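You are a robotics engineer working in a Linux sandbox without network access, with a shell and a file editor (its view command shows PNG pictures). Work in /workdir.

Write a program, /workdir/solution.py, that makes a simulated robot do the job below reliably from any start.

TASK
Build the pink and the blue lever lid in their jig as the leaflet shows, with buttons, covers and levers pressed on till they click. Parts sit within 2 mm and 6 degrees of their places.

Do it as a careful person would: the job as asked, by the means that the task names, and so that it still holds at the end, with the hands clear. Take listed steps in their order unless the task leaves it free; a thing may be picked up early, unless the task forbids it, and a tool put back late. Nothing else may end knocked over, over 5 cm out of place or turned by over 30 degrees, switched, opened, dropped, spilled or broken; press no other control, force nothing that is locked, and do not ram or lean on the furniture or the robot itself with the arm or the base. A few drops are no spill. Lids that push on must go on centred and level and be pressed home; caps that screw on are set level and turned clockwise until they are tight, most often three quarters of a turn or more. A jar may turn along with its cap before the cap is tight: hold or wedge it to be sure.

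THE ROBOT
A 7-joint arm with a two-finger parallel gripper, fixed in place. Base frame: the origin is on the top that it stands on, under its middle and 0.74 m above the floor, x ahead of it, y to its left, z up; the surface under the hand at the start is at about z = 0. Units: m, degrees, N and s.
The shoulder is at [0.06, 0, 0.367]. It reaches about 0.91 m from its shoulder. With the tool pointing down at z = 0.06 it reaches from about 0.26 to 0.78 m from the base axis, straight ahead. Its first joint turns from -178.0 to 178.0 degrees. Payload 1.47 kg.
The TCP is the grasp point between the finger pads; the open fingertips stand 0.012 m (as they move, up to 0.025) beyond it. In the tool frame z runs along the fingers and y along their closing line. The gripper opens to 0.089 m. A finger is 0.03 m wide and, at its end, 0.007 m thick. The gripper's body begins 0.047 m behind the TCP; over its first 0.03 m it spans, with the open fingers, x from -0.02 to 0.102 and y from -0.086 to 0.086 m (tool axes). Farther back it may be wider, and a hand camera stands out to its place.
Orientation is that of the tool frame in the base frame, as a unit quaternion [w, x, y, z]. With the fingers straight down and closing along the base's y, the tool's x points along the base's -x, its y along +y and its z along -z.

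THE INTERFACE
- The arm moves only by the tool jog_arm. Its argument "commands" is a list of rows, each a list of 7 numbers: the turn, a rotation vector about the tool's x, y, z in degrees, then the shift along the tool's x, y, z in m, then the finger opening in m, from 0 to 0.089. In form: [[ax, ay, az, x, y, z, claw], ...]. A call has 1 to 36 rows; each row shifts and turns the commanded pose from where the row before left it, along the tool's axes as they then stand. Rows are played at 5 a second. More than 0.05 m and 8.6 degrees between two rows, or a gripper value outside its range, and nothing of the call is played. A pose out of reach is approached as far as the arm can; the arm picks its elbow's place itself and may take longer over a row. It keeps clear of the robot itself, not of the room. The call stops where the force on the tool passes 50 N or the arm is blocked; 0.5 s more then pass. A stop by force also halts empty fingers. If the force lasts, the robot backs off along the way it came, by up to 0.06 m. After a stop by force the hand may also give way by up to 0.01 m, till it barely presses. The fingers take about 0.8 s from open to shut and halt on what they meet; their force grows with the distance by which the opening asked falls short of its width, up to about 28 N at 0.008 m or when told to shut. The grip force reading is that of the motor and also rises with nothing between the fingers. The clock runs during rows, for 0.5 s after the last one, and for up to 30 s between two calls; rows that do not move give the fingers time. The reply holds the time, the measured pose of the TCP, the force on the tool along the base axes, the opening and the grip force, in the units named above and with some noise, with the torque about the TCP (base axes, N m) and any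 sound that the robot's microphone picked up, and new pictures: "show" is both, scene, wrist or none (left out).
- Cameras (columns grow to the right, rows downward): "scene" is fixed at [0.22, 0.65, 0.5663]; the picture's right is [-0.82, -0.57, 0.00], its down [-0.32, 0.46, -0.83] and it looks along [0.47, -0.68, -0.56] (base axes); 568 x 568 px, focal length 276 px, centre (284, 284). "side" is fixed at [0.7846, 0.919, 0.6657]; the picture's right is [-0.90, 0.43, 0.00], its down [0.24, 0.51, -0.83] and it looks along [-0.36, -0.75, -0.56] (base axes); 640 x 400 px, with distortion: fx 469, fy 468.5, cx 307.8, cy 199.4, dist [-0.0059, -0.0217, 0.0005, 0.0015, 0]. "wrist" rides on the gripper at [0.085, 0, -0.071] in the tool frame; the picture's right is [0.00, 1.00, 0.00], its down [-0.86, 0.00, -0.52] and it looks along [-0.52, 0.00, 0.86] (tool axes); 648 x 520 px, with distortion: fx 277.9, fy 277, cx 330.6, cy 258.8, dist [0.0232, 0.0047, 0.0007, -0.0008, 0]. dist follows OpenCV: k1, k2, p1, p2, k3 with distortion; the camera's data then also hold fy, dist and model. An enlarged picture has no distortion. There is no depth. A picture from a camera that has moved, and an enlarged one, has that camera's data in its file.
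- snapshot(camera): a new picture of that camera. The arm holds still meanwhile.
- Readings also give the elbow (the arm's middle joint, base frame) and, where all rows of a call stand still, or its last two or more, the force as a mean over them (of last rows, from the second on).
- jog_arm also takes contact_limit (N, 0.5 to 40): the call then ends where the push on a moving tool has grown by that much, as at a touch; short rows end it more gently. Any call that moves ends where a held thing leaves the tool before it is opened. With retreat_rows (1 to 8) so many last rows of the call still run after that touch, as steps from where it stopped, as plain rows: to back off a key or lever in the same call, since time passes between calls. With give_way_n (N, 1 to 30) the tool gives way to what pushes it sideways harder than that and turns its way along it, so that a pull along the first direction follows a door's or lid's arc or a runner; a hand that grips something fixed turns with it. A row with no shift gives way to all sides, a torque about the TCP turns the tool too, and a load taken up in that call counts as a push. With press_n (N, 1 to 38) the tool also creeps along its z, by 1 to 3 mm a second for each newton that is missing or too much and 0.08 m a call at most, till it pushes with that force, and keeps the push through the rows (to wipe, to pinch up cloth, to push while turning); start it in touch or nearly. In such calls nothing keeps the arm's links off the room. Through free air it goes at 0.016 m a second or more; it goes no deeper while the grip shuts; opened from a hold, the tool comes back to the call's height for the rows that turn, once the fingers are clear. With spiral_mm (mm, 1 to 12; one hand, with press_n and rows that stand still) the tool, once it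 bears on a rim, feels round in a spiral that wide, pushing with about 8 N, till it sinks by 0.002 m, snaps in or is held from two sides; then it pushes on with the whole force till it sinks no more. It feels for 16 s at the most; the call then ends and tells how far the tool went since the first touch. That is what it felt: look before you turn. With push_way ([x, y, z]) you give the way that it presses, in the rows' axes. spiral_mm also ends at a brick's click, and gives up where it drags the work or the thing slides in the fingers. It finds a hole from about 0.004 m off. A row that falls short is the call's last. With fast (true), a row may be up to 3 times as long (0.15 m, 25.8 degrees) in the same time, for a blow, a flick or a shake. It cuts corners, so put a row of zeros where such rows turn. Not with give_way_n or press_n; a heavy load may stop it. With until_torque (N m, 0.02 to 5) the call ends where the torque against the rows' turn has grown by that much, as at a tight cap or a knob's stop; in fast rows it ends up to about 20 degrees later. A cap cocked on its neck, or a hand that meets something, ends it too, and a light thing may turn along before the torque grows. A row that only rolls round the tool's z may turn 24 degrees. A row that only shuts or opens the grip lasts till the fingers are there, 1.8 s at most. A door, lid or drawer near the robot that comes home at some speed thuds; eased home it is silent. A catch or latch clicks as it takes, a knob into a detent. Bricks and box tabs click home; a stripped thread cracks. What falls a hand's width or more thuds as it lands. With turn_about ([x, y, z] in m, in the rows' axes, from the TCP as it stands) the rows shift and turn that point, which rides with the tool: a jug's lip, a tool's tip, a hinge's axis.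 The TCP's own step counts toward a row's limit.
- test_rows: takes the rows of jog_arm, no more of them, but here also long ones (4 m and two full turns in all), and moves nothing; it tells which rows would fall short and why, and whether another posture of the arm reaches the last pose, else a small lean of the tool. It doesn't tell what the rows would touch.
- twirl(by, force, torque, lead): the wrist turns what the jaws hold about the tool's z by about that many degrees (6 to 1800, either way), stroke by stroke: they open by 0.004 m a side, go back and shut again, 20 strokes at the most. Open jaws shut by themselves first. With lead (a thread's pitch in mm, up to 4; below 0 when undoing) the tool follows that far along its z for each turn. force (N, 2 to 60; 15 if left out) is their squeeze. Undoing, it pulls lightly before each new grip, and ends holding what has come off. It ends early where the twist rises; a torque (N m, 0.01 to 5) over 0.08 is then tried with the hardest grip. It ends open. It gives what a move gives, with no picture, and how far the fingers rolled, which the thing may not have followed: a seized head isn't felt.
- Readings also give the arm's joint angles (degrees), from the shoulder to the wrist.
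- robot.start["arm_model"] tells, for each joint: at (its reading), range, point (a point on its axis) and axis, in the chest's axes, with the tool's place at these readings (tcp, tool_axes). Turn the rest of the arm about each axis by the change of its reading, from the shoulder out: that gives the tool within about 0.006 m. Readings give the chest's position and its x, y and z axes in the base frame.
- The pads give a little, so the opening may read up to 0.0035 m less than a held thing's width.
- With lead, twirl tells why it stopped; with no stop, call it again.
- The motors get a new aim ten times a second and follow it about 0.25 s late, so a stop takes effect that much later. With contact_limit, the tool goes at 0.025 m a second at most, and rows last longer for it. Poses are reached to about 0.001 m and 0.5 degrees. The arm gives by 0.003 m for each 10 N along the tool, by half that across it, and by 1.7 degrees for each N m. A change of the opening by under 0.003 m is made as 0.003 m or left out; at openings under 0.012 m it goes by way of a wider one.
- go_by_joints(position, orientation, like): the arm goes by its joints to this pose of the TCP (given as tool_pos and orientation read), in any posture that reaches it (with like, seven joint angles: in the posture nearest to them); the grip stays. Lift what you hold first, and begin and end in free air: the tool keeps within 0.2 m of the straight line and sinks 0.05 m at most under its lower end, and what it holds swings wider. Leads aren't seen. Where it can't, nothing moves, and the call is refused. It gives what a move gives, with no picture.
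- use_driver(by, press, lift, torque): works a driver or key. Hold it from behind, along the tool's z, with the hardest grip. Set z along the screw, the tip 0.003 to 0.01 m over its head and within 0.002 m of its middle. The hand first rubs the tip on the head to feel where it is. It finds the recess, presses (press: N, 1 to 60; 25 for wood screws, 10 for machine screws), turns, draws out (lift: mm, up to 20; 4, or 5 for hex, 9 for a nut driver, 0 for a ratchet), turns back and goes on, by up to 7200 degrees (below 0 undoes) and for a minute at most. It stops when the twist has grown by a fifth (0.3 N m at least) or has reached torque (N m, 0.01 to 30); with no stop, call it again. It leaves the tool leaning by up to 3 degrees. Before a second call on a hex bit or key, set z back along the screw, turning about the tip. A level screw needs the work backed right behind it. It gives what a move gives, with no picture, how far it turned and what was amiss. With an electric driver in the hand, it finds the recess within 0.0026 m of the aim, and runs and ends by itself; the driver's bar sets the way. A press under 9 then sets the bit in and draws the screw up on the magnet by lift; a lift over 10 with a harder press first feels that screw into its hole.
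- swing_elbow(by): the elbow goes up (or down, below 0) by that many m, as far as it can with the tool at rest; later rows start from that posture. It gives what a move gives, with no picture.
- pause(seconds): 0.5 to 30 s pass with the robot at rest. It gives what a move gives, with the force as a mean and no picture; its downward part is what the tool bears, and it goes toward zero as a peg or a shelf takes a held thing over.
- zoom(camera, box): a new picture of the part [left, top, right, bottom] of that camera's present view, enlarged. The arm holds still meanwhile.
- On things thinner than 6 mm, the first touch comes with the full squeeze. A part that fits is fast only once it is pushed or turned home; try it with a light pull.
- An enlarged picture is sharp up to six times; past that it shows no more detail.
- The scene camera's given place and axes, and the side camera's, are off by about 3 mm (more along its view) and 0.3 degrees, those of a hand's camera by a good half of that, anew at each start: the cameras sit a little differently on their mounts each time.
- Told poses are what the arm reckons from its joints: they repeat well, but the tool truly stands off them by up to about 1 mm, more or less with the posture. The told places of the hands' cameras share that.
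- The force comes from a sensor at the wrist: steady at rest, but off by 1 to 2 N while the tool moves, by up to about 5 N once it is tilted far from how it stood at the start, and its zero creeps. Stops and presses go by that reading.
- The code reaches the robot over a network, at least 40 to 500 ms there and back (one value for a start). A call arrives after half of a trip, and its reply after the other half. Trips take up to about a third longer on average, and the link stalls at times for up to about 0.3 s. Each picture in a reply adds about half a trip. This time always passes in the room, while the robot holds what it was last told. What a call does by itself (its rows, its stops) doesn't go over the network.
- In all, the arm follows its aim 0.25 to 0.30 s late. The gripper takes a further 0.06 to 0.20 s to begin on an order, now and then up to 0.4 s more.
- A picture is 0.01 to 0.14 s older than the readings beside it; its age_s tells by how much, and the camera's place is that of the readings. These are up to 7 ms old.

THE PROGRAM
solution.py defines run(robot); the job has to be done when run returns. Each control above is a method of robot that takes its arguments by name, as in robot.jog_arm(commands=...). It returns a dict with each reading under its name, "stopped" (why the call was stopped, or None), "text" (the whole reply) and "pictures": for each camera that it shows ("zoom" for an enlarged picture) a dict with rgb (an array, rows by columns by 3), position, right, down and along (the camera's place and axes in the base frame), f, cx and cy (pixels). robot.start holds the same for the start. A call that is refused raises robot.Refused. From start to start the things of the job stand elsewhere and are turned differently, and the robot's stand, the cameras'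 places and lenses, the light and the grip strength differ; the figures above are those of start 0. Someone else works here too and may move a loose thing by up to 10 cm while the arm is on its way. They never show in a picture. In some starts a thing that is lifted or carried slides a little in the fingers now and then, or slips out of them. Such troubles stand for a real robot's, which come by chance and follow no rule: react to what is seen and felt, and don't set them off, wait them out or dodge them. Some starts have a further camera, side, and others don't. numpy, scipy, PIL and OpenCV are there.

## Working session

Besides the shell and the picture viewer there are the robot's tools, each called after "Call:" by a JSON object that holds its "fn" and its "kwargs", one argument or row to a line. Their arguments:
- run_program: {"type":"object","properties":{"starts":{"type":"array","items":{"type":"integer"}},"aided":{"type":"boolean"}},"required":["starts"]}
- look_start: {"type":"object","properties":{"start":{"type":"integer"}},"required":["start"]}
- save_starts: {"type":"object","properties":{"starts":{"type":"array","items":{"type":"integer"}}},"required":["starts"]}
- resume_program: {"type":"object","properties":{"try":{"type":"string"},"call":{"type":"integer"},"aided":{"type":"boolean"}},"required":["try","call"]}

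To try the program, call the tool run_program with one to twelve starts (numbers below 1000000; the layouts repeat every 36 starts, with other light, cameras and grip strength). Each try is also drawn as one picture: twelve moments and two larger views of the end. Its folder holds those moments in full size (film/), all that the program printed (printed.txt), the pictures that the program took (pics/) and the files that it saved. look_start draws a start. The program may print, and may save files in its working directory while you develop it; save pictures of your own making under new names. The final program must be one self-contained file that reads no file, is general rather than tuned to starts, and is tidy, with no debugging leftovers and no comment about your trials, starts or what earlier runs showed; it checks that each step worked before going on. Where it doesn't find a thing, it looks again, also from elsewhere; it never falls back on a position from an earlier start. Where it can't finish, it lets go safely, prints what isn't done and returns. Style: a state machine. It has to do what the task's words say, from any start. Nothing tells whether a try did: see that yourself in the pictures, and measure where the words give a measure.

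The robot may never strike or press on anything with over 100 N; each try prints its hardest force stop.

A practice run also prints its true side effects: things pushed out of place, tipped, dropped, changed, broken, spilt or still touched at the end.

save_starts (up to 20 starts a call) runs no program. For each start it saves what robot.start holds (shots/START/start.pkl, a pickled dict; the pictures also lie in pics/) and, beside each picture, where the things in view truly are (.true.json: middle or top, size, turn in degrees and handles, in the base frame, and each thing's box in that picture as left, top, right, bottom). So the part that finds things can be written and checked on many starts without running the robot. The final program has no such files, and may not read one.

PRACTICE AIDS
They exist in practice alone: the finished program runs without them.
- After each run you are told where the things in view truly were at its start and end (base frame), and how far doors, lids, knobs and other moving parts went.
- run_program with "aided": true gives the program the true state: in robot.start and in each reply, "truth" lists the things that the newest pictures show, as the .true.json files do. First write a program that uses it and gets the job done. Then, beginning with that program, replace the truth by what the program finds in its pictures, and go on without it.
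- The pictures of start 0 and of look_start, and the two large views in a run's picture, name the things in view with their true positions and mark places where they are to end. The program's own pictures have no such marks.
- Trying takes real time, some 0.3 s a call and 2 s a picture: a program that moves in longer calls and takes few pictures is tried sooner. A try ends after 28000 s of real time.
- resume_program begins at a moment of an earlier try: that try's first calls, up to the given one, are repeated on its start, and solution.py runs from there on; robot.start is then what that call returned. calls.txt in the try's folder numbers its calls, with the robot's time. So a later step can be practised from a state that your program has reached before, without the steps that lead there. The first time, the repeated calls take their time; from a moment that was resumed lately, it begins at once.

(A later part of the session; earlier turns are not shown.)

```bash
cd /workdir/runs; for d in 026_start20 026_start24; do n=$(grep -n 'passed 50\|force on the tool passed\|force.*50 N\|blocked' $d/log.txt | head -1 | cut -d: -f1); echo $d $n; sed -n "$((n-14)),$((n+5))p" $d/log.txt | sed -e 's/  */ /g' | cut -c1-200; done
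```

```text
026_start20 387
 view 42
 seen spring wire [ 356.8 -103.2 5.8 -105.1 36.7 105.1] (96, 0.4, 1.0, 0.28) w1.7; doubts [ 188. -246.]
plan spring [ 356.8 -103.2 5.8 -105.1 36.7 105.1] [-18.6 306.1 29.8 -4.8 -13.2 -19.9] open 26.5 cost 17.1 False
STATE approach spring blue 511 s call 228
 t373.1 [ -1.7 300.5 300. -0.1 -0.1 -0.2] J [ -2. -33. -0. 151. -0. 61. 0.] F [ 0.1 -0.7 -0.3] g26.0 
 t374.4 [-17.6 300.5 299.6 0.2 -0. -21. ] J [-17. -32. -1. 151. -0. 61. 21.] F [ 0. -0.6 -0.2] g26.0 
 t377.3 [-17.5 292.4 88.5 -4.9 -13.1 -20.8] J [ 45. 20. -72. 166. -66. -17. 82.] F [-0.1 -0.3 -0.1] g26.0 
 t378.4 [-17.6 292.2 88.3 -4.8 -13.1 -20.7] J [ 45. 20. -72. 166. -66. -17. 81.] F [-0. -0.6 -0.1] g26.0 
 view 43
 seen spring wire [350.7 -97.4 -0. 0. 0. 0. ] (109, 0.65, 1.0, 0.24) w4.0; doubts
plan spring [350.7 -97.4 -0. 0. 0. 0. ] [-18.6 307.5 33.8 -5.1 -13. -21.4] open 26.5 cost 4.2 True
STATE grasp spring blue 520 s call 233
 t380.9 [-17.4 294.5 91.4 -5.3 -13. -22.5] J [ 45. 17. -73. 166. -67. -14. 83.] F [-0.3 -0.7 -0.2] g26.0 
 t383.9 [-18.6 308.1 33.8 -5. -13.1 -21.3] J [ 33. 43. -55. 160. -53. -35. 82.] F [-0.1 -0.6 -0.1] g26.0 
 t385.0 [-18.7 308.1 34.4 -4.9 -13.1 -21.3] J [ 33. 43. -55. 161. -53. -35. 81.] F [-0.5 -0.6 1.4] g11.2 stopped in row 1: the force on the tool passed its limit at 50 N (the readings are from after t
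grasped 11.2 [ 0.8 0.2 -0.4 0.2 -0. -0. ]
 t386.0 [-17.6 293. 91.4 -5.1 -13. -22.3] J [ 46. 17. -73. 167. -65. -14. 81.] F [ 0. -0.8 -0.3] g0.0 
STATE carry spring blue 524 s call 237
 t387.2 [-17.5 300.2 106.4 -5.2 -13. -22.4] J [ 48. 5. -77. 166. -70. -2. 82.] F [ 0. -0.6 -0.2] g0.0 
 t389.5 [ 7.6 300.9 107.2 -13.2 5. -112.7] J [ 14. 3. -2. 157. -27. 29. 142.] F [-0.1 -1. 0.2] g0.0 
026_start24 252
STATE carry seal blue 389 s call 145
 t245.2 [-74.8 312.4 100.2 0.1 -0. 94.7] J [-80. 3. 5. 161. -1. 16. -94.] F [ 0.3 0. -0.1] g14.1 
 t246.9 [-30.1 278.8 101.4 0.1 0.1 92.7] J [-36. -2. 6. 168. 1. 14. -93.] F [ 0.2 -0.1 0.2] g13.6 
 t248.6 [ 14.9 244.2 100.5 -0.1 0.1 90.2] J [ 15. -7. -0. 174. -0. 13. -90.] F [ 0.4 -0.1 0.6] g13.6 
STATE line_up seal blue 394 s call 148
 t249.7 [ 14.8 245.1 100.5 -0.1 0.1 90.2] J [ 15. -7. 0. 174. -1. 13. -90.] F [0.2 0.1 0.3] g13.6 
 view 30
held [ 0.2 -0. -0.7] [-0.2 0.8 -0.2] 0.49
base valve [-0.2 -0.2 0. ] [0. 0. 0.] 0.62
STATE insert seal blue 397 s call 150
 t250.8 [ 14.8 245. 90. -0.6 0.1 90.1] J [ 13. -3. 1. 174. -4. 9. -87.] F [ 0.3 -0.2 0.4] g13.6 
 t251.6 [ 14.8 244.6 89.9 -0.6 0.1 90.1] J [ 14. -3. 1. 174. -4. 9. -87.] F [0.3 0. 0.4] g13.6 
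 t252.4 [ 15.1 244.9 89.8 -0.6 0.1 89.9] J [ 14. -3. 1. 174. -4. 9. -87.] F [0.3 0. 0.2] g13.6 
 t253.2 [ 15. 244.8 89.8 -0.6 0.1 89.9] J [ 14. -3. 1. 174. -4. 9. -87.] F [0.1 0. 0.2] g13.6 
 t257.2 [ 14.8 245.1 44.7 -0.7 0.2 90.2] J [ 19. 14. -7. 171. -13. -4. -80.] F [0.2 0.1 0.2] g13.6 stopped in row 16: the force on the tool passed its limit at 50 N (the readings are from after the st
insert 0 height 16.8 off [ 0.8 0. 0.5 -0.1 0.1 130.2]
STATE release seal blue 406 s call 155
 t258.2 [ 14.8 245.4 45. -0.6 0.1 90.1] J [ 19. 14. -7. 171. -13. -4. -80.] F [ 0.1 -0.2 1.8] g20.8 
 t259.3 [ 14.8 244.9 95. -0.6 -0. 90.1] J [ 11. -5. 4. 174. -2. 11. -88.] F [0. 0. 0.1] g20.8 
 t260.3 [ 14.8 245.3 94.7 -0.6 0.1 90.2] J [ 11. -5. 4. 174. -2. 11. -88.] F [0.3 0.1 0.2] g20.8 
```

```bash
cd /workdir/dev; wc -l src/*.py; cat src/f_moving.py
```

```text
  209 src/a_geometry.py
  119 src/b_things.py
  231 src/c_vision.py
  207 src/d_arm.py
  203 src/e_finding.py
  147 src/f_moving.py
  138 src/g_scouting.py
  168 src/h_holding.py
  408 src/i_job.py
 1830 total
# ------------------------------------------------------------------ moving

class Trouble(Exception):
    """A step did not go as it should."""


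class NoWay(Trouble):
    """There is no free way to a pose; nothing has moved."""


class Room:
    """The things that are known to be there: those that stay, and those that lie loose on the bench."""

    def __init__(self):
        self.table = Thing("table", TABLE, SAME, 0)
        self.stand = Thing("stand", STAND, SAME, 4)
        self.fixed = [self.table, self.stand, Thing("pole", POLE, frame((-100, 163, 0)), 5)]
        self.loose = []

    def named(self, name):
        return [thing for thing in self.loose if thing.name == name]

    def screens(self, *but):
        return [thing for thing in self.fixed if thing not in but and thing.name not in ("table", "walls")]

    def clearance(self, balls, but=()):
        """How far the balls are from the things, beyond their margins; 40 at most."""
        points, radii = balls[:, :3], balls[:, 3]
        middle = points.mean(0)
        reach = (norm(points - middle, axis=1) + radii).max()
        least = 40
        for thing in self.fixed + self.loose:
            limit = thing.shape.radius + thing.margin + least
            if thing not in but and norm(thing.middle - middle) < limit + reach:
                local = moved(inverse(thing.pose), points)
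                near = thing.shape.bounds.distance(local) - radii < thing.margin + least
                if near.any():
                    least = min(least, (thing.shape.distance(local[near]) - radii[near]).min() - thing.margin)
        return least


class Pilot:
    """Plans and makes the moves that keep clear of the room. The load is a thing whose pose is that in the hand."""
    TOP = 330

    def __init__(self, arm, room):
        self.arm, self.room = arm, room
        self.load = None

    def hand_clearance(self, pose, gap, but=(), load=None):
        balls = hand_balls(round(gap))
        if load:
            balls = np.vstack([balls, np.c_[load.corners, np.zeros(len(load.shape.corners))]])
        return self.room.clearance(np.c_[moved(pose, balls[:, :3]), balls[:, 3]], but)

    def arm_clearance(self, joints):
        return self.room.clearance(self.arm.chain.balls(joints), [self.room.stand])

    def reaches(self, *poses):
        postures = (self.arm.chain.plain(pose) for pose in poses)
        return all(joints is not None and abs(joints[6]) < 162 and self.arm_clearance(joints) > 3 for joints in postures)

    def passable(self, postures, gap, berth):
        """Whether the way is free; toward its ends the hand may come closer to things than the berth."""
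        poses = [self.arm.chain.forward(joints)[0] for joints in postures]
        gone = np.r_[0, np.cumsum(norm(np.diff(place_of(np.array(poses)), axis=0), axis=1))]
        first, last = (self.hand_clearance(pose, gap, load=self.load) - 1.5 for pose in (poses[0], poses[-1]))
        needs = np.minimum(berth, np.minimum(first + 0.1 * gone, last + 0.1 * (gone[-1] - gone)))
        least = min(0, self.arm_clearance(postures[0]) - 3)
        return (all(self.hand_clearance(pose, gap, load=self.load) >= need for pose, need in zip(poses, needs))
                and all(self.arm_clearance(joints) >= least for joints in postures))

    def route(self, goal, gap):
        """The lowest way to the goal, as poses that lead up, postures that lead across and poses that lead down."""
        chain, aim = self.arm.chain, self.arm.aim
        ends = polar(aim), polar(goal)
        if (abs(ends[1] - ends[0]) < [10, 120, 120, 20, 20, 45]).all():
            postures = chain.follow([aim, *line(aim, goal, 12)], self.arm.joints)
            if postures and self.passable(postures, gap, 12):
                return line(aim, goal), [], []
        level = max(ends[0][2], ends[1][2], 75)
        heights = [*sorted({min(level + rise, max(level, self.TOP)) for rise in (0, 30, 70, 130, 330)}), 150]
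        rings = (0, 999), (300, 580), (390, 400), (280, 290)
        for berth, height, (near, far), upright in product((12, 2), heights, rings, (False, True)):
            first, last = (from_polar(azimuth, np.clip(radius, near, far), height, *np.array(lean) * (not upright), spin)
                           for azimuth, radius, _, *lean, spin in ends)
            up = chain.follow([aim, *sweep(aim, first, 18)], self.arm.joints)
            posture = chain.plain(last) if up else None
            down = posture is not None and chain.follow(sweep(last, goal, 18), posture)
            if down and self.passable(up + between(up[-1], posture) + down, gap, berth):
                across = np.linspace(up[-1], posture, 2 + int(abs(posture - up[-1])[0] / 70))[1:]
                return sweep(aim, first), across, sweep(last, goal)
        raise NoWay("there is no free way for the arm")

    def travel(self, goal, claw=None):
        """Goes to the goal, with the fingers at this opening."""
        arm = self.arm
        up, across, down = self.route(goal, max(arm.gap, claw or 0))
        up = [] if claw in (None, arm.claw) and agree(arm.aim, up[-1], 1, 1) else up
        arrived = arm.play(up, claw) and all(arm.take_posture(joints) for joints in across)
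        if not (arrived and (agree(arm.aim, goal, 1, 1) or arm.play(down))):
            raise Trouble(f"the arm {arm.stopped}")
        arm.trim()

    def try_travel(self, goal, claw=None):
        """Goes to the goal if there is a way, and tells whether there was."""
        try:
            if not self.reaches(goal):
                return False
            self.travel(goal, claw)
        except NoWay:
            return False
        return True


class Eye:
    """The hand's camera."""

    def __init__(self, robot, arm):
        self.robot, self.arm = robot, arm
        self.plain = View(robot.start["pictures"]["wrist"])
        self.mount = inverse(arm.pose) @ self.plain.pose

    def preview(self, pose):
        """The plain view's geometry with the hand in this pose."""
        self.plain.pose = pose @ self.mount
        return self.plain

    def take(self, window):
        """An enlarged picture of the window, taken at rest."""
        self.arm.rest()
        picture = self.robot.zoom(camera="wrist", box=[int(side) for side in window])["pictures"]["zoom"]
        hand = Thing("hand", hand_shape(round(self.arm.gap)), self.arm.pose)
        view = View(picture, self.arm.pose @ self.mount, [hand])
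        keep(view, self.arm)  #dbg
        return view

    def look(self, points):
        """A picture that just holds the points."""
        plain = self.preview(self.arm.pose)
        pixels = plain.project(points.reshape(-1, 3))
        size = plain.size * np.clip((np.ptp(pixels, axis=0) / plain.size).max(), 1 / 6, 0.98)
        corner = np.clip((pixels.min(0) + pixels.max(0) - size) / 2, 1, plain.size - size - 1)
        return self.take([*corner, *(corner + size)])

    def look_round(self, place, radius):
        return self.look(place + radius * compass(np.arange(0, 360, 30)))
```

```bash
cd /workdir/dev; cat src/d_arm.py; cat src/a_geometry.py
```

```text
# --------------------------------------------------------------------- arm

PIVOT = 60 * X
SHOULDER = PIVOT + 367 * Z
WRIST = -247 * Z  # in the tool's axes
OPEN = 89


def polar(pose):
    """A hand pose as azimuth, radius, height, two leans and spin; at no spin the camera is outermost."""
    offset = place_of(pose) - PIVOT
    local = turned(Z, -heading_of(offset)) @ pose
    lean = swing(-Z, local[:3, 2])
    spin = heading_of((frame(turn=-lean) @ local)[:3, 0])
    return np.array([heading_of(offset), norm(offset[:2]), offset[2], lean[0], lean[1], spin])


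def spin_of(pose):
    """The spin of a hand whose closing line is level."""
    return wrapped(heading_of(pose[:3, 1]) + 90 - heading_of(place_of(pose) - PIVOT))


def from_polar(azimuth, radius, height, roll, pitch, spin):
    return (frame(PIVOT + compass(azimuth) * radius + Z * height, Z * azimuth) @ frame(turn=(roll, pitch, 0))
            @ turned(Z, spin) @ turned(X, 180))


def sweep(start, goal, step=36):
    """The poses of an arc round the robot, close enough together for rows of a move."""
    first, last = polar(start), polar(goal)
    change = last - first
    length = norm([np.radians(change[0]) * max(first[1], last[1]), change[1], change[2]])
    angle = abs(change[0] + change[5]) + norm(change[3:5]) + abs(change[0]) * np.radians(norm(last[3:5]) + norm(change[3:5]))
    count = int(max(1, np.ceil(length / step), np.ceil(angle / 8)))
    return [from_polar(*first + change * (k + 1) / count) for k in range(count)]


def line(start, goal, step=36):
    """The poses of a straight move."""
    change = inverse(start) @ goal
    shift, turn = place_of(change), turn_of(change)
    count = int(max(1, np.ceil(norm(shift) / step), np.ceil(norm(turn) / 8)))
    return [start @ frame(shift * (k + 1) / count, turn * (k + 1) / count) for k in range(count)]


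def between(first, last):
    """The postures of a straight move by the joints, with both ends."""
    return list(np.linspace(first, last, 2 + int((abs(last - first) * [4, 4, 3, 3, 2, 2, 1]).max() / 8)))


def raised(pose, by):
    return frame(Z * by) @ pose


def backed(pose, by):
    return pose @ frame(-Z * by)


def agree(first, second, shift, turn):
    change = inverse(first) @ second
    return norm(place_of(change)) < shift and norm(turn_of(change)) < turn


class Chain:
    """The arm's joints, from the model that the robot gives of itself."""

    def __init__(self, start, tool):
        model, chest = start["arm_model"], np.array(start["chest axes"])
        self.zero, self.tool = np.array(model["at"]), tool
        self.low, self.high = np.array(model["range"]).T + [[6], [-6]]
        self.low[3], self.high[3] = 36, self.high[3] + 4  # the elbow may fold nearly shut, but not stretch out
        self.points = (np.array(model["point"]) @ chest + start["chest position"]) * 1000
        self.axes = unit(np.array(model["axis"]) @ chest)

    def forward(self, joints):
        """The tool's pose, and each joint's place and axis."""
        pose, points, axes = SAME, [], []
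        for point, axis, angle in zip(self.points, self.axes, joints - self.zero):
            points.append(moved(pose, point))
            axes.append(pose[:3, :3] @ axis)
            step = turned(axis, angle)
            step[:3, 3] = point - step[:3, :3] @ point
            pose = pose @ step
        return pose @ self.tool, np.array(points), np.array(axes)

    def solve(self, goal, joints, rounds=6, ease=np.ones(7)):
        """The posture near this one that reaches the goal within the joints' ranges, or None."""
        for _ in range(rounds):
            pose, points, axes = self.forward(joints)
            twist = cv2.Rodrigues(goal[:3, :3] @ pose[:3, :3].T)[0].ravel()
            error = np.r_[place_of(goal) - place_of(pose), 200 * twist]
            if norm(error) < 0.5:
                return joints if (joints > self.low).all() and (joints < self.high).all() else None
            effect = np.c_[np.cross(axes, place_of(pose) - points), 200 * axes].T * ease
            step = ease * np.degrees(effect.T @ np.linalg.solve(effect @ effect.T + 30 * np.eye(6), error))
            joints = joints + step / max(1, abs(step).max() / 20)
        return None

    def plain(self, goal):
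        """The posture for a goal that keeps the elbow upright, or None."""
        azimuth, radius, *_, spin = polar(goal)
        guess = np.array([azimuth, radius / 10 - 15, 0, 200 - radius / 5, 0, radius / 12, -spin])
        return self.solve(goal, guess, 25, np.array([1, 1, 0.3, 1, 1, 1, 1]))

    def follow(self, poses, joints):
        """The postures in which the arm would pass the poses, or None."""
        postures = []
        for pose in poses:
            joints = self.solve(pose, joints)
            if joints is None:
                return None
            postures.append(joints)
        return postures

    def balls(self, joints):
        """Rows of (x, y, z, radius) that cover the arm from the upper arm to the wrist."""
        tool, points, axes = self.forward(joints)
        wrist = moved(tool, WRIST)
        links = ((points[1], points[2], 60), (points[3], points[5], 66), (points[5], wrist, 58),
                 (wrist, moved(tool, -160 * Z), 48), (points[3] - 45 * axes[3], points[3] + 45 * axes[3], 58))
        return np.vstack([np.c_[np.linspace(a, b, 6), np.full(6, radius)] for a, b, radius in links])


class Arm:
    """The robot's controls in millimetres. The aim is the pose that the robot was last told."""

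    def __init__(self, robot):
        self.robot = robot
        self.clicks = 0
        self.read(robot.start)
        self.aim, self.claw = self.pose, min(self.gap, OPEN)
        self.chain = Chain(robot.start, self.pose)

    def read(self, reply):
        turn = Rotation.from_quat(np.roll(reply["orientation"], -1)).as_rotvec(degrees=True)
        self.pose = frame(np.array(reply["tool_pos"]) * 1000, turn)
        self.joints = np.array(reply["joint angles"], float)
        self.gap = reply["finger_gap"] * 1000
        self.force = np.array(reply.get("mean force", reply["wrist_force"]), float)
        self.stopped = reply["stopped"]
        self.clicks += any(sound in str(reply.get("heard", "")) for sound in ("snap", "click"))
        trace(self, reply)  #dbg

    def play(self, poses, claw=None, **options):
        """Goes through the poses; False if the robot stopped on the way."""
        self.claw = self.claw if claw is None else claw
        for first in range(0, len(poses), 36):
            path = [self.aim, *poses[first:first + 36]]
            steps = [inverse(a) @ b for a, b in zip(path, path[1:])]
            rows = [[*turn_of(step).tolist(), *(place_of(step) / 1000).tolist(), self.claw / 1000] for step in steps]
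            self.read(self.robot.jog_arm(commands=rows, **options))
            self.aim = path[-1]
            if self.stopped:
                self.aim = self.pose.copy()
                if "contact_limit" in options:
                    way = unit(place_of(path[-1]) - place_of(path[0]))
                    self.aim = frame(way * (way @ (place_of(self.pose) - place_of(path[0])))) @ path[0]
                return False
        return True

    def go(self, goal, step=36, **options):
        """A straight move through free air, after which aim and pose have to agree."""
        arrived = self.play(line(self.aim, goal, step), **options)
        self.trim()
        return arrived

    def trim(self):
        """Draws the aim toward the pose, so that small errors in keeping track of it die away."""
        error = inverse(self.aim) @ self.pose
        share = 1 if norm(place_of(error)) > 2.5 else 0.12
        self.aim = self.aim @ frame(share * place_of(error), share * turn_of(error))

    def feel(self, goal, limit, step=3):
        """A slow straight move that ends at a touch; True if it touched."""
        return not self.play(line(self.aim, goal, step), contact_limit=limit)

    def centre(self, goal, within, point=(0, 0, 0)):
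        """Overdrives the aim sideways till this point of the hand, whose joints stick a little, stands as at the goal."""
        for _ in range(4):
            error = (moved(goal, point) - moved(self.pose, point)) * (1, 1, 0)
            if norm(error) > within:
                self.play([frame(0.7 * error) @ self.aim])

    def rub(self, depth, radius):
        """Bears down and goes round a small circle, so that what is held slips off a rim."""
        low = raised(self.aim, -depth)
        self.play([low, *(frame(radius * way) @ low for way in compass(np.arange(0, 361, 45))), low])

    def grip(self, claw):
        self.play([self.aim], claw)

    def rest(self):
        self.read(self.robot.pause(seconds=0.5))

    def take_posture(self, joints):
        """Goes straight by the joints; where the robot declines that, the hand takes the same way by rows."""
        goal = self.chain.forward(joints)[0]
        turn = np.roll(Rotation.from_matrix(goal[:3, :3]).as_quat(), 1)
        try:
            self.read(self.robot.go_by_joints(position=(place_of(goal) / 1000).tolist(), orientation=turn.tolist(),
                                              like=joints.tolist()))
        except self.robot.Refused:
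            note('REFUSED', joints)  #dbg
            stops = [self.aim, *(self.chain.forward(posture)[0] for posture in between(self.joints, joints)[1:])]
            return self.play([pose for a, b in zip(stops, stops[1:]) for pose in line(a, b)])
        self.aim = self.pose if self.stopped else goal
        return not self.stopped
"""Builds the pink and the blue lever lid in their jig.

Lengths are in millimetres and angles in degrees; poses are 4 x 4 matrices.
The program finds leaflet, jig and parts by fitting their shapes to pictures,
and works through the leaflet's steps with the state machine in class Job.
"""
from collections import namedtuple
from dataclasses import dataclass, field, replace
from functools import cached_property, lru_cache
from itertools import product

import cv2
import numpy as np
from scipy.spatial.transform import Rotation

# ---------------------------------------------------------------- geometry

X, Y, Z = np.eye(3)
SAME = np.eye(4)
inverse = np.linalg.inv
norm = np.linalg.norm


def frame(at=(0, 0, 0), turn=(0, 0, 0)):
    """The pose at a place, turned by a rotation vector."""
    pose = np.eye(4)
    pose[:3, :3] = cv2.Rodrigues(np.radians(np.array(turn, float)))[0]
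    pose[:3, 3] = at
    return pose


def turned(axis, angle):
    return frame(turn=axis * angle)


def moved(pose, points):
    """The points, given in the axes of the pose, in the axes that the pose is given in."""
    return np.asarray(points) @ pose[:3, :3].T + pose[:3, 3]


def place_of(pose):
    return pose[..., :3, 3]


def turn_of(pose):
    return Rotation.from_matrix(pose[..., :3, :3]).as_rotvec(degrees=True)


def heading_of(vector):
    return np.degrees(np.arctan2(vector[..., 1], vector[..., 0]))


def tilt_of(pose):
    return np.degrees(np.arccos(np.clip(pose[2, 2], -1, 1)))


def wrapped(angle):
    return (angle + 180) % 360 - 180


def unit(vectors):
    return vectors / np.maximum(norm(vectors, axis=-1, keepdims=True), 1e-9)


def swing(start, end):
    """The shortest turn that takes one direction to another, as a rotation vector."""
    axis = np.cross(start, end)
    return unit(axis) * np.degrees(np.arctan2(norm(axis), np.dot(start, end)))


def compass(angles):
    """Level unit vectors with these headings."""
    angles = np.radians(angles)
    return np.stack([np.cos(angles), np.sin(angles), np.zeros_like(angles)], -1)


def spaced(start, end, step):
    """Evenly spaced points between two ends, without the ends."""
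    start, end = np.array(start, float), np.array(end, float)
    count = max(1, round(norm(end - start) / step))
    return start + np.outer((np.arange(count) + 0.5) / count, end - start)


def strokes(pairs, step):
    """Rows of (point, tangent) along straight lines."""
    rows = [np.empty((0, 6))]
    for start, end in pairs:
        points = spaced(start, end, step)
        rows.append(np.c_[points, np.tile(unit(np.subtract(end, start)), (len(points), 1))])
    return np.vstack(rows)


# ------------------------------------------------------------------ shapes

class Round:
    """A cylinder, or with another radius at its top a cone, about an upright axis."""

    def __init__(self, radius, bottom, top, top_radius=None, x=0, cut=False):
        self.radii = (radius, top_radius or radius)
        self.heights = (bottom, top)
        self.axis = X * x
        self.cut = cut
        rim = compass(np.arange(0, 360, 15))
        self.corners = np.vstack([self.axis + rim * r + Z * z for r, z in zip(self.radii, self.heights)])

    def distance(self, points):
        z = points[..., 2]
        wall = np.hypot(points[..., 0] - self.axis[0], points[..., 1]) - np.interp(z, self.heights, self.radii)
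        return np.maximum(wall, np.maximum(self.heights[0] - z, z - self.heights[1]))

    def edges(self, step):
        rows = []
        for radius, z in zip(self.radii, self.heights):
            angles = np.linspace(0, 360, max(16, round(2 * np.pi * radius / step)), endpoint=False)
            rows.append(np.c_[self.axis + compass(angles) * radius + Z * z, compass(angles + 90)])
        return np.vstack(rows)

    def limbs(self, eye, step):
        """The two lines along which the wall turns away from the eye."""
        toward = eye - self.axis
        if self.cut or self.radii[0] != self.radii[1] or norm(toward[:2]) <= self.radii[0]:
            return strokes([], step)
        aside = np.degrees(np.arccos(self.radii[0] / norm(toward[:2])))
        feet = self.axis + compass(heading_of(toward) + np.array([aside, -aside])) * self.radii[0]
        return strokes([(foot + Z * self.heights[0], foot + Z * self.heights[1]) for foot in feet], step)


class Prism:
    """A convex anticlockwise outline between two heights, all of it set in a pose."""

    def __init__(self, outline, bottom, top, pose=SAME, cut=False):
        flat = np.c_[outline, np.zeros(len(outline))]
        self.corners = moved(pose, np.vstack([flat + Z * bottom, flat + Z * top]))
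        outward = np.vstack([unit(np.cross(np.roll(flat, -1, 0) - flat, Z)), -Z, Z])
        self.normals = outward @ pose[:3, :3].T
        self.offsets = (self.corners @ self.normals.T).max(0)
        self.cut = cut

    def distance(self, points):
        return (points @ self.normals.T - self.offsets).max(-1)

    def edges(self, step):
        low, high = np.split(self.corners, 2)
        return strokes([*zip(low, np.roll(low, 1, 0)), *zip(high, np.roll(high, 1, 0)), *zip(low, high)], step)

    def limbs(self, eye, step):
        return strokes([], step)


def box(x, y, z, cut=False):
    x, y = sorted(x), sorted(y)
    return Prism([(x[0], y[0]), (x[1], y[0]), (x[1], y[1]), (x[0], y[1])], *z, cut=cut)


class Shape:
    """Pieces that are added or cut away in their order, and marks: further lines to be seen."""

    def __init__(self, pieces, step=1.5, marks=None):
        self.pieces, self.step = pieces, step
        self.marks = strokes([], step) if marks is None else marks
        self.solids = [piece.corners for piece in pieces if not piece.cut]
        self.corners = np.vstack(self.solids)
        self.bounds = box(*zip(self.corners.min(0), self.corners.max(0)))
        self.middle = self.bounds.corners.mean(0)
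        self.radius = norm(self.corners - self.middle, axis=1).max()

    def distance(self, points):
        """About how far the points are outside the shape; below zero inside."""
        result = np.full(points.shape[:-1], np.inf)
        for piece in self.pieces:
            distance = piece.distance(points)
            result = np.maximum(result, -distance) if piece.cut else np.minimum(result, distance)
        return result

    def filled(self, lines):
        """The share of a small ring round each line's point that lies in the material."""
        first = unit(np.cross(lines[:, 3:], [0.31, 0.53, 0.79]))
        second = np.cross(lines[:, 3:], first)
        ring = 0.2 * compass(np.arange(0, 360, 12))
        points = lines[:, None, :3] + ring[:, :1] * first[:, None] + ring[:, 1:2] * second[:, None]
        return (self.distance(points) < 0).mean(1)

    @cached_property
    def edges(self):
        lines = np.vstack([piece.edges(self.step) for piece in self.pieces])
        lines = lines[np.unique(lines[:, :3].round(2) + 0.0, axis=0, return_index=True)[1]]
        share = self.filled(lines)
        creased = (abs(share - 0.5) > 0.08) & (abs(share - 0.5) < 0.45)
        return np.vstack([lines[creased], self.marks])

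    def lines(self, eye):
        limbs = np.vstack([piece.limbs(eye, self.step) for piece in self.pieces])
        return np.vstack([self.edges, limbs[abs(self.filled(limbs) - 0.5) < 0.1]])

    def hides(self, points, eye):
        """Which of the points the shape hides from the eye (all in the shape's axes)."""
        rays = unit(eye - points)
        nearest = ((self.middle - points) * rays).sum(1)
        travelled = np.maximum(nearest - self.radius, 0.6)
        hidden = np.zeros(len(points), bool)
        active = np.flatnonzero(norm(points + rays * nearest[:, None] - self.middle, axis=1) < self.radius)
        while len(active):
            distance = self.distance(points[active] + rays[active] * travelled[active, None])
            hidden[active] = distance < -0.12
            travelled[active] += np.maximum(distance, 0.5)
            active = active[~hidden[active] & (travelled[active] < nearest[active] + self.radius)]
        return hidden
```

```bash
cd /workdir/dev; cat src/i_job.py
```

```text
# --------------------------------------------------------------------- job

# The heights are those of the part's origin over the bench: where it sits in the end, where it is looked at in the
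# hand, where it is still free, the most that counts as in, and the lowest that the hand takes it. The part is lined up
# with its base, and tried with one shift after another. A part that clicks is pressed at a point of its top.
Stage = namedtuple("Stage", "part base seat hover free inside lowest force shifts pressed_at")
ROUND_ABOUT = [0 * X, 0 * X, *1.2 * compass(np.arange(0, 720, 144))]
SIDE_TO_SIDE = [(x, y, 0) for y in (0, 0, 0.6, -0.6, 1.1, -1.1) for x in (-0.5, -1.2)]
STAGES = (Stage("valve", "jig", 12, 42, 30, 15.5, 9, 6, ROUND_ABOUT, None),
          Stage("seal", "valve", 16.3, 72, 62, 22, 14, 10, ROUND_ABOUT, None),
          Stage("stopper", "jig", 20, 72, 62, 23, 17, 6, ROUND_ABOUT, None),
          Stage("spring", "stopper", 33.3, 72, 64, 45, 39, 4, ROUND_ABOUT[:2], None),
          Stage("button", "stopper", 50, 72, 62, 54, 47, 5, ROUND_ABOUT, (0, 0, 11)),
          Stage("cover", "stopper", 38.5, 72, 52, 42, 36, 6, ROUND_ABOUT, (0, 0, 26.8)),
          Stage("lever", "cover", 61.2, 84, 74, 63.8, 59, 2, SIDE_TO_SIDE, (29, 0, 3.6)))
HOOK = np.array([31, 0, -3])
NESTS = {"pink": 55, "blue": -55}
LEVER_SHIFT = -20.1


class Job:
    """The state machine. Each state does its share and gives the next state, or raises a Trouble."""
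    PATIENCE = 7

    def __init__(self, robot):
        self.robot = robot
        self.arm, self.room = Arm(robot), Room()
        self.pilot, self.eye = Pilot(self.arm, self.room), Eye(robot, self.arm)
        self.planner = Planner(self.pilot)
        self.steps = list(product(STAGES, NESTS))
        self.built = {colour: {} for colour in NESTS}
        self.scout = self.jig = self.part = self.hold = self.last_place = None
        self.direct = False
        self.troubles = self.attempts = self.set_downs = self.clicks_before = 0
        self.shunned = []

    def run(self, state):
        while state:
            note('STATE', state.__name__, *((self.stage.part, self.colour) if self.steps else ()), '%.0f s' % (_tm.time() - _T0), 'call', self.robot.n)  #dbg
            snap(self, state)  #dbg
            try:
                state = state()
            except (Trouble, self.robot.Refused) as trouble:
                print(f"{self.step_name}: {trouble}")
                note('TROUBLE', trouble)  #dbg
                self.troubles += 1
                state = self.recover if self.troubles < self.PATIENCE else self.give_up

    # What the present step is about

    @property
    def stage(self):
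        return self.steps[0][0]

    @property
    def colour(self):
        return self.steps[0][1]

    @property
    def step_name(self):
        return f"{self.stage.part} of the {self.colour} lid" if self.steps else "last look"

    @property
    def base(self):
        return self.built[self.colour].get(self.stage.base, self.jig)

    def seat(self):
        """Where the part belongs. The nest's x is the way of the cover's pointer, away from the labels."""
        nest = self.jig.pose @ frame(X * NESTS[self.colour], Z * -90)
        place = place_of(nest if self.base is self.jig else self.base.pose) * (1, 1, 0) + Z * self.stage.seat
        if self.stage.part == "lever":
            return frame(place, Z * heading_of(self.base.pose[:3, 0])) @ frame(X * LEVER_SHIFT)
        return frame(place, Z * heading_of(nest[:3, 0]))

    def lookalikes(self):
        """The loose things of the kind and colour that the present step needs."""
        return [part for part in self.room.named(self.stage.part) if part.colour == self.colour or part.colour not in NESTS]

    def candidates(self):
        """The well seen parts that would do for the present step. The pink lid has the darker lever."""
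        parts = [part for part in self.lookalikes() if part.weight > SURE]
        if self.stage.part == "lever":
            wanted = 2 if self.colour == "pink" else 1
            parts = sorted(parts, key=lambda lever: -lever.weight)[:wanted]
            return [min(parts, key=lambda lever: np.mean(lever.tints))] if len(parts) == wanted else []
        return sorted(parts, key=lambda part: norm(part.middle - self.jig.middle))

    def goal(self):
        """The part's pose at the end of the hand's way; from there it drops to its seat."""
        return raised(self.seat(), max(0, self.stage.lowest - self.stage.seat))

    def is_holding(self):
        return self.pilot.load is not None and self.arm.gap > 1 and -3.8 < self.arm.gap - self.hold.grip.width < 2

    def check_grip(self):
        if not self.is_holding():
            raise Trouble("it slipped out of the fingers")

    # Getting to know the room

    def find_bench(self):
        found = find_leaflet([View(picture) for picture in self.robot.start["pictures"].values()])
        note('leaflet', show(found.pose), found.support)  #dbg
        leaflet = Thing("leaflet", LEAFLET, found.pose, 8)
        self.room.fixed += [leaflet, Thing("walls", WALLS, found.pose, 10)]
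        self.scout = Scout(self.pilot, self.eye, leaflet)
        return self.find_jig

    def find_jig(self):
        """Finds the jig, and from looks at it from several sides also how the camera sits on the hand."""
        self.room.loose = []
        if not self.scout.search(lambda: self.room.named("jig"), self.scout.spots.mean(0)):
            raise Trouble("the jig is nowhere to be seen")
        jig = max(self.room.loose, key=lambda thing: thing.weight)
        views, side = [], np.sign(spin_of(self.arm.aim)) or 1
        for spin in (side * 110, 0, side * -110):
            azimuth = heading_of(jig.middle - PIVOT)
            poses = [frame(jig.middle + 170 * Z + out * compass(azimuth)) @ hand_turn(azimuth + spin - 90, 0) @ frame(-20 * X)
                     for out in (0, 25, 50, -25)]
            if any(is_roomy(pose) and self.pilot.try_travel(pose, OPEN) for pose in poses):
                views.append(self.eye.look(jig.corners + 8 * CUBE[:, None]))
        if len(views) < 2:
            raise Trouble("there is no place to look at the jig from")
        pose = max((jig.pose, jig.pose @ frame(10 * Y, 180 * Z)), key=lambda pose: label_contrast(pose, views))
        mounts = [view.pose for view in views]
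        found = fit(JIG, pose, views, (4, 4, 0, 0, 0, 2), mount_spread=(2, 2, 3, 0.25, 0.25, 0.25))
        note('jig', show(found.pose), found.support, label_contrast(found.pose, views), show(inverse(mounts[0]) @ views[0].pose))  #dbg
        if found.support < 0.3 or label_contrast(found.pose, views) < 0.1:
            raise Trouble("that is not the jig")
        self.eye.mount = self.eye.mount @ inverse(mounts[0]) @ views[0].pose
        self.jig = Thing("jig", JIG, found.pose, 0.8)
        self.room.fixed.append(self.jig)
        self.room.loose, self.scout.kinds = [], list(KINDS.values())
        return self.survey

    def survey(self):
        self.scout.search()
        return self.choose

    # Taking a part

    def choose(self):
        """Picks the part for this step, or else what is in its way."""
        if not self.candidates():
            self.part = max((part for part in self.lookalikes() if part.weight <= SURE), key=lambda part: part.weight, default=None)
            if self.part:
                return self.inspect
            if not self.scout.search(self.candidates, self.last_place):
                self.troubles += 1
                raise Trouble("it is nowhere to be seen")
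        parts = self.candidates()
        if any(self.plan(part) for part in parts):
            return self.approach
        self.part = next((part for part in parts if not part.examined), None)
        if self.part:
            return self.inspect
        if any(self.plan(self.planner.blocker(part)) for part in parts):
            return self.approach
        self.last_place, self.shunned = parts[0].middle, []
        self.room.loose.remove(parts[0])
        raise Trouble("the hand cannot get at it")

    def plan(self, part):
        """Chooses a hold on the part, and tells whether there is one."""
        if part is None:
            return False
        self.part = part
        goal = self.goal() if part in self.candidates() else None
        self.hold, self.direct = self.planner.plan(part, goal, self.shunned, self.set_downs > 0)
        if self.hold:  #dbg
            note('plan', self.part.name, show(self.part.pose), polar(self.hold.pose), 'open', self.hold.opening, 'cost %.1f' % self.hold.cost, self.direct)  #dbg
        return self.hold is not None

    def inspect(self):
        """Takes a closer look at a part that was badly seen or seems to be out of the hand's reach."""
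        self.last_place = self.part.middle
        self.scout.visit(self.part)
        if self.scout.examine(self.part) is None:
            raise Trouble("it is not where it seemed to be")
        return self.choose

    def approach(self):
        """Hovers over the part and looks at it, till the hand stands right for what it sees."""
        for _ in range(5):
            if not self.pilot.try_travel(backed(self.hold.pose, HOVER), self.hold.opening):
                self.shunned.append(self.hold.pose)
                raise Trouble("there is no free way to it")
            self.last_place = self.part.middle
            part = self.scout.examine(self.part)
            if part is None:
                self.shunned.append(self.hold.pose)
                raise Trouble("it is no longer where it was")
            if not self.plan(part):
                return self.choose
            if agree(self.arm.aim, backed(self.hold.pose, HOVER), 14, 16):
                return self.grasp
        raise Trouble("it looks different from each side")

    def grasp(self):
        arm, hold, part = self.arm, self.hold, self.part
        self.pilot.travel(backed(hold.pose, HOVER), hold.opening)
        if arm.feel(hold.pose, 5, 6) and norm(place_of(arm.pose - hold.pose)) > 1.5:
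            self.shunned.append(hold.pose)
            arm.go(backed(arm.aim, HOVER))
            raise Trouble("the fingers met something on their way down")
        arm.grip(0)
        held = inverse(arm.pose) @ hold.pose @ hold.held
        self.pilot.load = replace(part, pose=frame(Y * (hold.held - held)[1, 3]) @ held, examined=False)
        note('grasped', arm.gap, show(inverse(hold.pose) @ arm.pose))  #dbg
        if not self.is_holding():
            self.pilot.load = None
            self.shunned.append(hold.pose)
            arm.grip(hold.opening)
            arm.go(backed(arm.aim, HOVER))
            raise Trouble("the fingers did not close on it")
        self.room.loose.remove(part)
        self.attempts = 0
        if not arm.go(backed(hold.pose, HOVER)):
            raise Trouble(f"the arm {arm.stopped}")
        return self.carry if self.direct else self.set_down

    def set_down(self):
        """Stands the held part on a free spot of the bench, from where it can be taken in a better way."""
        arm, load, opening = self.arm, self.pilot.load, self.hold.grip.width + 12
        pose = next(self.planner.restings(load, opening, self.scout.spots), None)
        if pose is None:
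            raise Trouble("there is no room to set it down")
        self.pilot.travel(backed(pose, 40))
        arm.feel(backed(pose, -2), 3, 6)
        self.check_grip()
        arm.grip(opening)
        self.set_downs += 1
        load.pose, self.pilot.load = arm.pose @ load.pose, None
        self.last_place = load.middle
        self.room.loose.append(load)
        arm.go(backed(arm.aim, HOVER))
        self.scout.examine(load)
        if self.set_downs > 4:
            raise Trouble("it cannot be taken in a way that leads to its seat")
        return self.choose

    # Building it in

    def carry(self):
        """Brings the part over its seat; the lever to one side of it, where it does not hide the cover."""
        load = self.pilot.load
        seat = self.planner.placing(load.name, load.pose, self.goal())
        if seat is None:
            return self.set_down
        aside = -0.8 * NESTS[self.colour] * self.jig.pose[:3, 0] * (load.name == "lever")
        self.pilot.travel(frame(aside + Z * (self.stage.hover - seat[2, 3])) @ seat @ inverse(load.pose))
        return self.line_up

    def line_up(self):
        """Measures the held part and its base in one picture."""
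        arm, load, base = self.arm, self.pilot.load, self.base
        held = replace(load, pose=arm.pose @ load.pose)
        nest = place_of(self.seat()) * (1, 1, 0) + 33 * compass(np.arange(0, 360, 30))
        around = (held.corners + 4 * CUBE[:, None]).reshape(-1, 3)
        under = base.corners if base.name == "cover" else np.vstack([nest + 20 * Z, nest + Z * self.stage.seat])
        view = self.eye.look(np.vstack([around, under]))
        self.check_grip()
        found = fit_held(held, view, arm.pose, self.hold.grip.centre)
        note('held', (moved(inverse(arm.pose) @ found.pose, self.hold.grip.centre) - moved(load.pose, self.hold.grip.centre)).round(1), turn_of(inverse(arm.pose) @ found.pose @ inverse(load.pose)), '%.2f' % found.support)  #dbg
        if found.support < 0.17:
            raise Trouble("it has shifted in the fingers")
        held.pose, load.pose = found.pose, inverse(arm.pose) @ found.pose
        if load.name == "cover" and pointed(held, view) is not held.pose:
            load.pose = load.pose @ turned(Z, 180)
            raise Trouble("it is held back to front")
        turn = 2.5 * (base.name == "cover")
        seen = fit(base.shape, base.pose, [view], (0.8, 0.8, 0, 0, 0, turn), [held, *self.room.screens(base)])
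        note('base', base.name, (place_of(seen.pose) - place_of(base.pose)).round(1), turn_of(inverse(base.pose) @ seen.pose), '%.2f' % seen.support)  #dbg
        if seen.support > 0.25:
            base.pose = seen.pose
        return self.insert

    def insert(self):
        """Lowers the part by feel. Where it stalls on a rim, it is lined up anew and tried a little to the side."""
        arm, stage, load = self.arm, self.stage, self.pilot.load
        seat = self.seat() @ frame(stage.shifts[self.attempts])
        if KINDS[load.name].is_round:
            held = arm.pose @ load.pose
            seat = frame(place_of(seat), swing(held[:3, 2], Z)) @ frame(turn=turn_of(held))
        lead, tip = (HOOK, frame(HOOK, 8 * Y) @ frame(-HOOK)) if load.name == "lever" else (0 * Z, SAME)
        start = raised(seat @ tip @ inverse(load.pose), stage.free - stage.seat)
        self.clicks_before = arm.clicks
        if not arm.go(start):
            raise Trouble(f"the arm {arm.stopped}")
        arm.centre(start, 0.4, moved(load.pose, lead))
        if load.name == "lever":
            self.hook_in(load.pose @ inverse(tip) @ inverse(load.pose))
        else:
            self.push_in()
        note('insert', self.attempts, 'height %.1f' % self.height(), 'off', show(inverse(self.seat()) @ arm.pose @ load.pose))  #dbg
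        self.check_grip()
        if self.height() < stage.inside:
            return self.release
        arm.go(raised(arm.aim, stage.hover - self.height()))
        self.attempts += 1
        if self.attempts == len(stage.shifts):
            raise Trouble("it does not go in")
        return self.carry

    def height(self, point=(0, 0, 0)):
        """How high this point of the held part is."""
        return moved(self.arm.pose @ self.pilot.load.pose, point)[2]

    def lower(self, height, point=(0, 0, 0)):
        self.arm.feel(raised(self.arm.aim, height - self.height(point)), self.stage.force)

    def push_in(self):
        stage = self.stage
        self.lower(stage.lowest)
        if self.height() > stage.inside and stage.part != "spring":
            note('rub at %.1f' % self.height())  #dbg
            self.arm.rub(2, 1.2)
            self.lower(stage.lowest)

    def hook_in(self, levelling):
        """Dips the tipped lever's hook into the slot. Laid level from there, the lever turns the slot into line."""
        hooked = self.stage.seat + HOOK[2] + 1
        self.lower(hooked, HOOK)
        note('hook at %.1f' % (self.height(HOOK) - hooked), (moved(inverse(self.seat()) @ self.arm.pose @ self.pilot.load.pose, HOOK) - HOOK).round(1))  #dbg
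        if self.height(HOOK) < hooked + 3.5:
            self.arm.feel(self.arm.aim @ levelling, 6, 2)
            self.lower(self.stage.lowest)

    def release(self):
        """Lets go, and sees whether the part sits in its place."""
        arm, load, stage = self.arm, self.pilot.load, self.stage
        arm.grip(self.hold.grip.width + 7)
        self.pilot.load = None
        arm.go(raised(arm.aim, 50))
        seat = self.seat()
        self.part = Thing(load.name, load.shape, seat, 0.8, load.colour)
        self.last_place = self.part.middle
        view = self.eye.look(self.part.corners + 12 * CUBE[:, None])
        flat = not KINDS[load.name].is_round
        tip = 4 if load.name == "lever" else 0.5
        found = fit(load.shape, seat, [view], (1, 1, 0.5, 0.5, tip, 2 * flat), self.room.screens(), axes=seat)
        note('seated', show(inverse(seat) @ found.pose), '%.2f %d' % found[1:])  #dbg
        if found.support < 0.15:
            raise Trouble("it is not in its place")
        self.part.pose = frame(place_of(found.pose) * (1, 1, 0) + Z * stage.seat, Z * heading_of(found.pose[:3, 0]))
        self.built[self.colour][load.name] = self.part
        self.room.fixed.append(self.part)
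        return self.press if stage.pressed_at and arm.clicks == self.clicks_before else self.next_step

    def press(self):
        """Presses with the shut fingers, harder and harder, till the part clicks."""
        arm, part = self.arm, self.part
        touch = self.planner.pressing(part, self.stage.pressed_at)
        self.pilot.travel(raised(touch, 20), 0)
        arm.centre(touch, 0.8)
        idle = arm.force[2]
        arm.feel(raised(arm.aim, -26), 3)
        for _ in range(16):
            if arm.clicks > self.clicks_before or arm.force[2] - idle > 45 or not arm.play([raised(arm.aim, -1.3)]):
                break
        note('pressed', arm.clicks - self.clicks_before, 'force %.1f' % (arm.force[2] - idle), show(inverse(touch) @ arm.pose)[:3])  #dbg
        arm.go(raised(touch, 35))
        if arm.clicks == self.clicks_before:
            raise Trouble("it did not click")
        return self.next_step

    def next_step(self):
        self.steps.pop(0)
        self.troubles, self.set_downs, self.shunned = 0, 0, []
        return self.choose if self.steps else self.finish

    # Ending, and getting out of trouble

    def finish(self):
        self.pilot.travel(raised(self.arm.aim, 100), OPEN)
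        self.eye.look(self.jig.corners + 40 * Z)  #dbg
        print("Both lids are built.")

    def recover(self):
        """Finds out how things stand and goes on from there."""
        arm = self.arm
        arm.rest()
        if self.jig is None:
            return self.find_jig if self.scout else self.find_bench
        if not self.steps:
            return self.finish
        if self.stage.part in self.built[self.colour]:
            return self.press
        if self.is_holding():
            return self.set_down
        if self.pilot.load:
            self.pilot.load, self.last_place = None, place_of(arm.pose)
        return self.choose

    def give_up(self):
        """Puts down what the hand holds, draws the hand clear and tells what is left."""
        try:
            if self.is_holding():
                self.set_down()
            self.pilot.travel(raised(self.arm.aim, 60))
        except (Trouble, self.robot.Refused) as trouble:
            print(f"Letting go: {trouble}")
        print("Not done:", ", ".join(f"{stage.part} of the {colour} lid" for stage, colour in self.steps))


def run(robot):
    job = Job(robot)
    job.run(job.find_bench)
```

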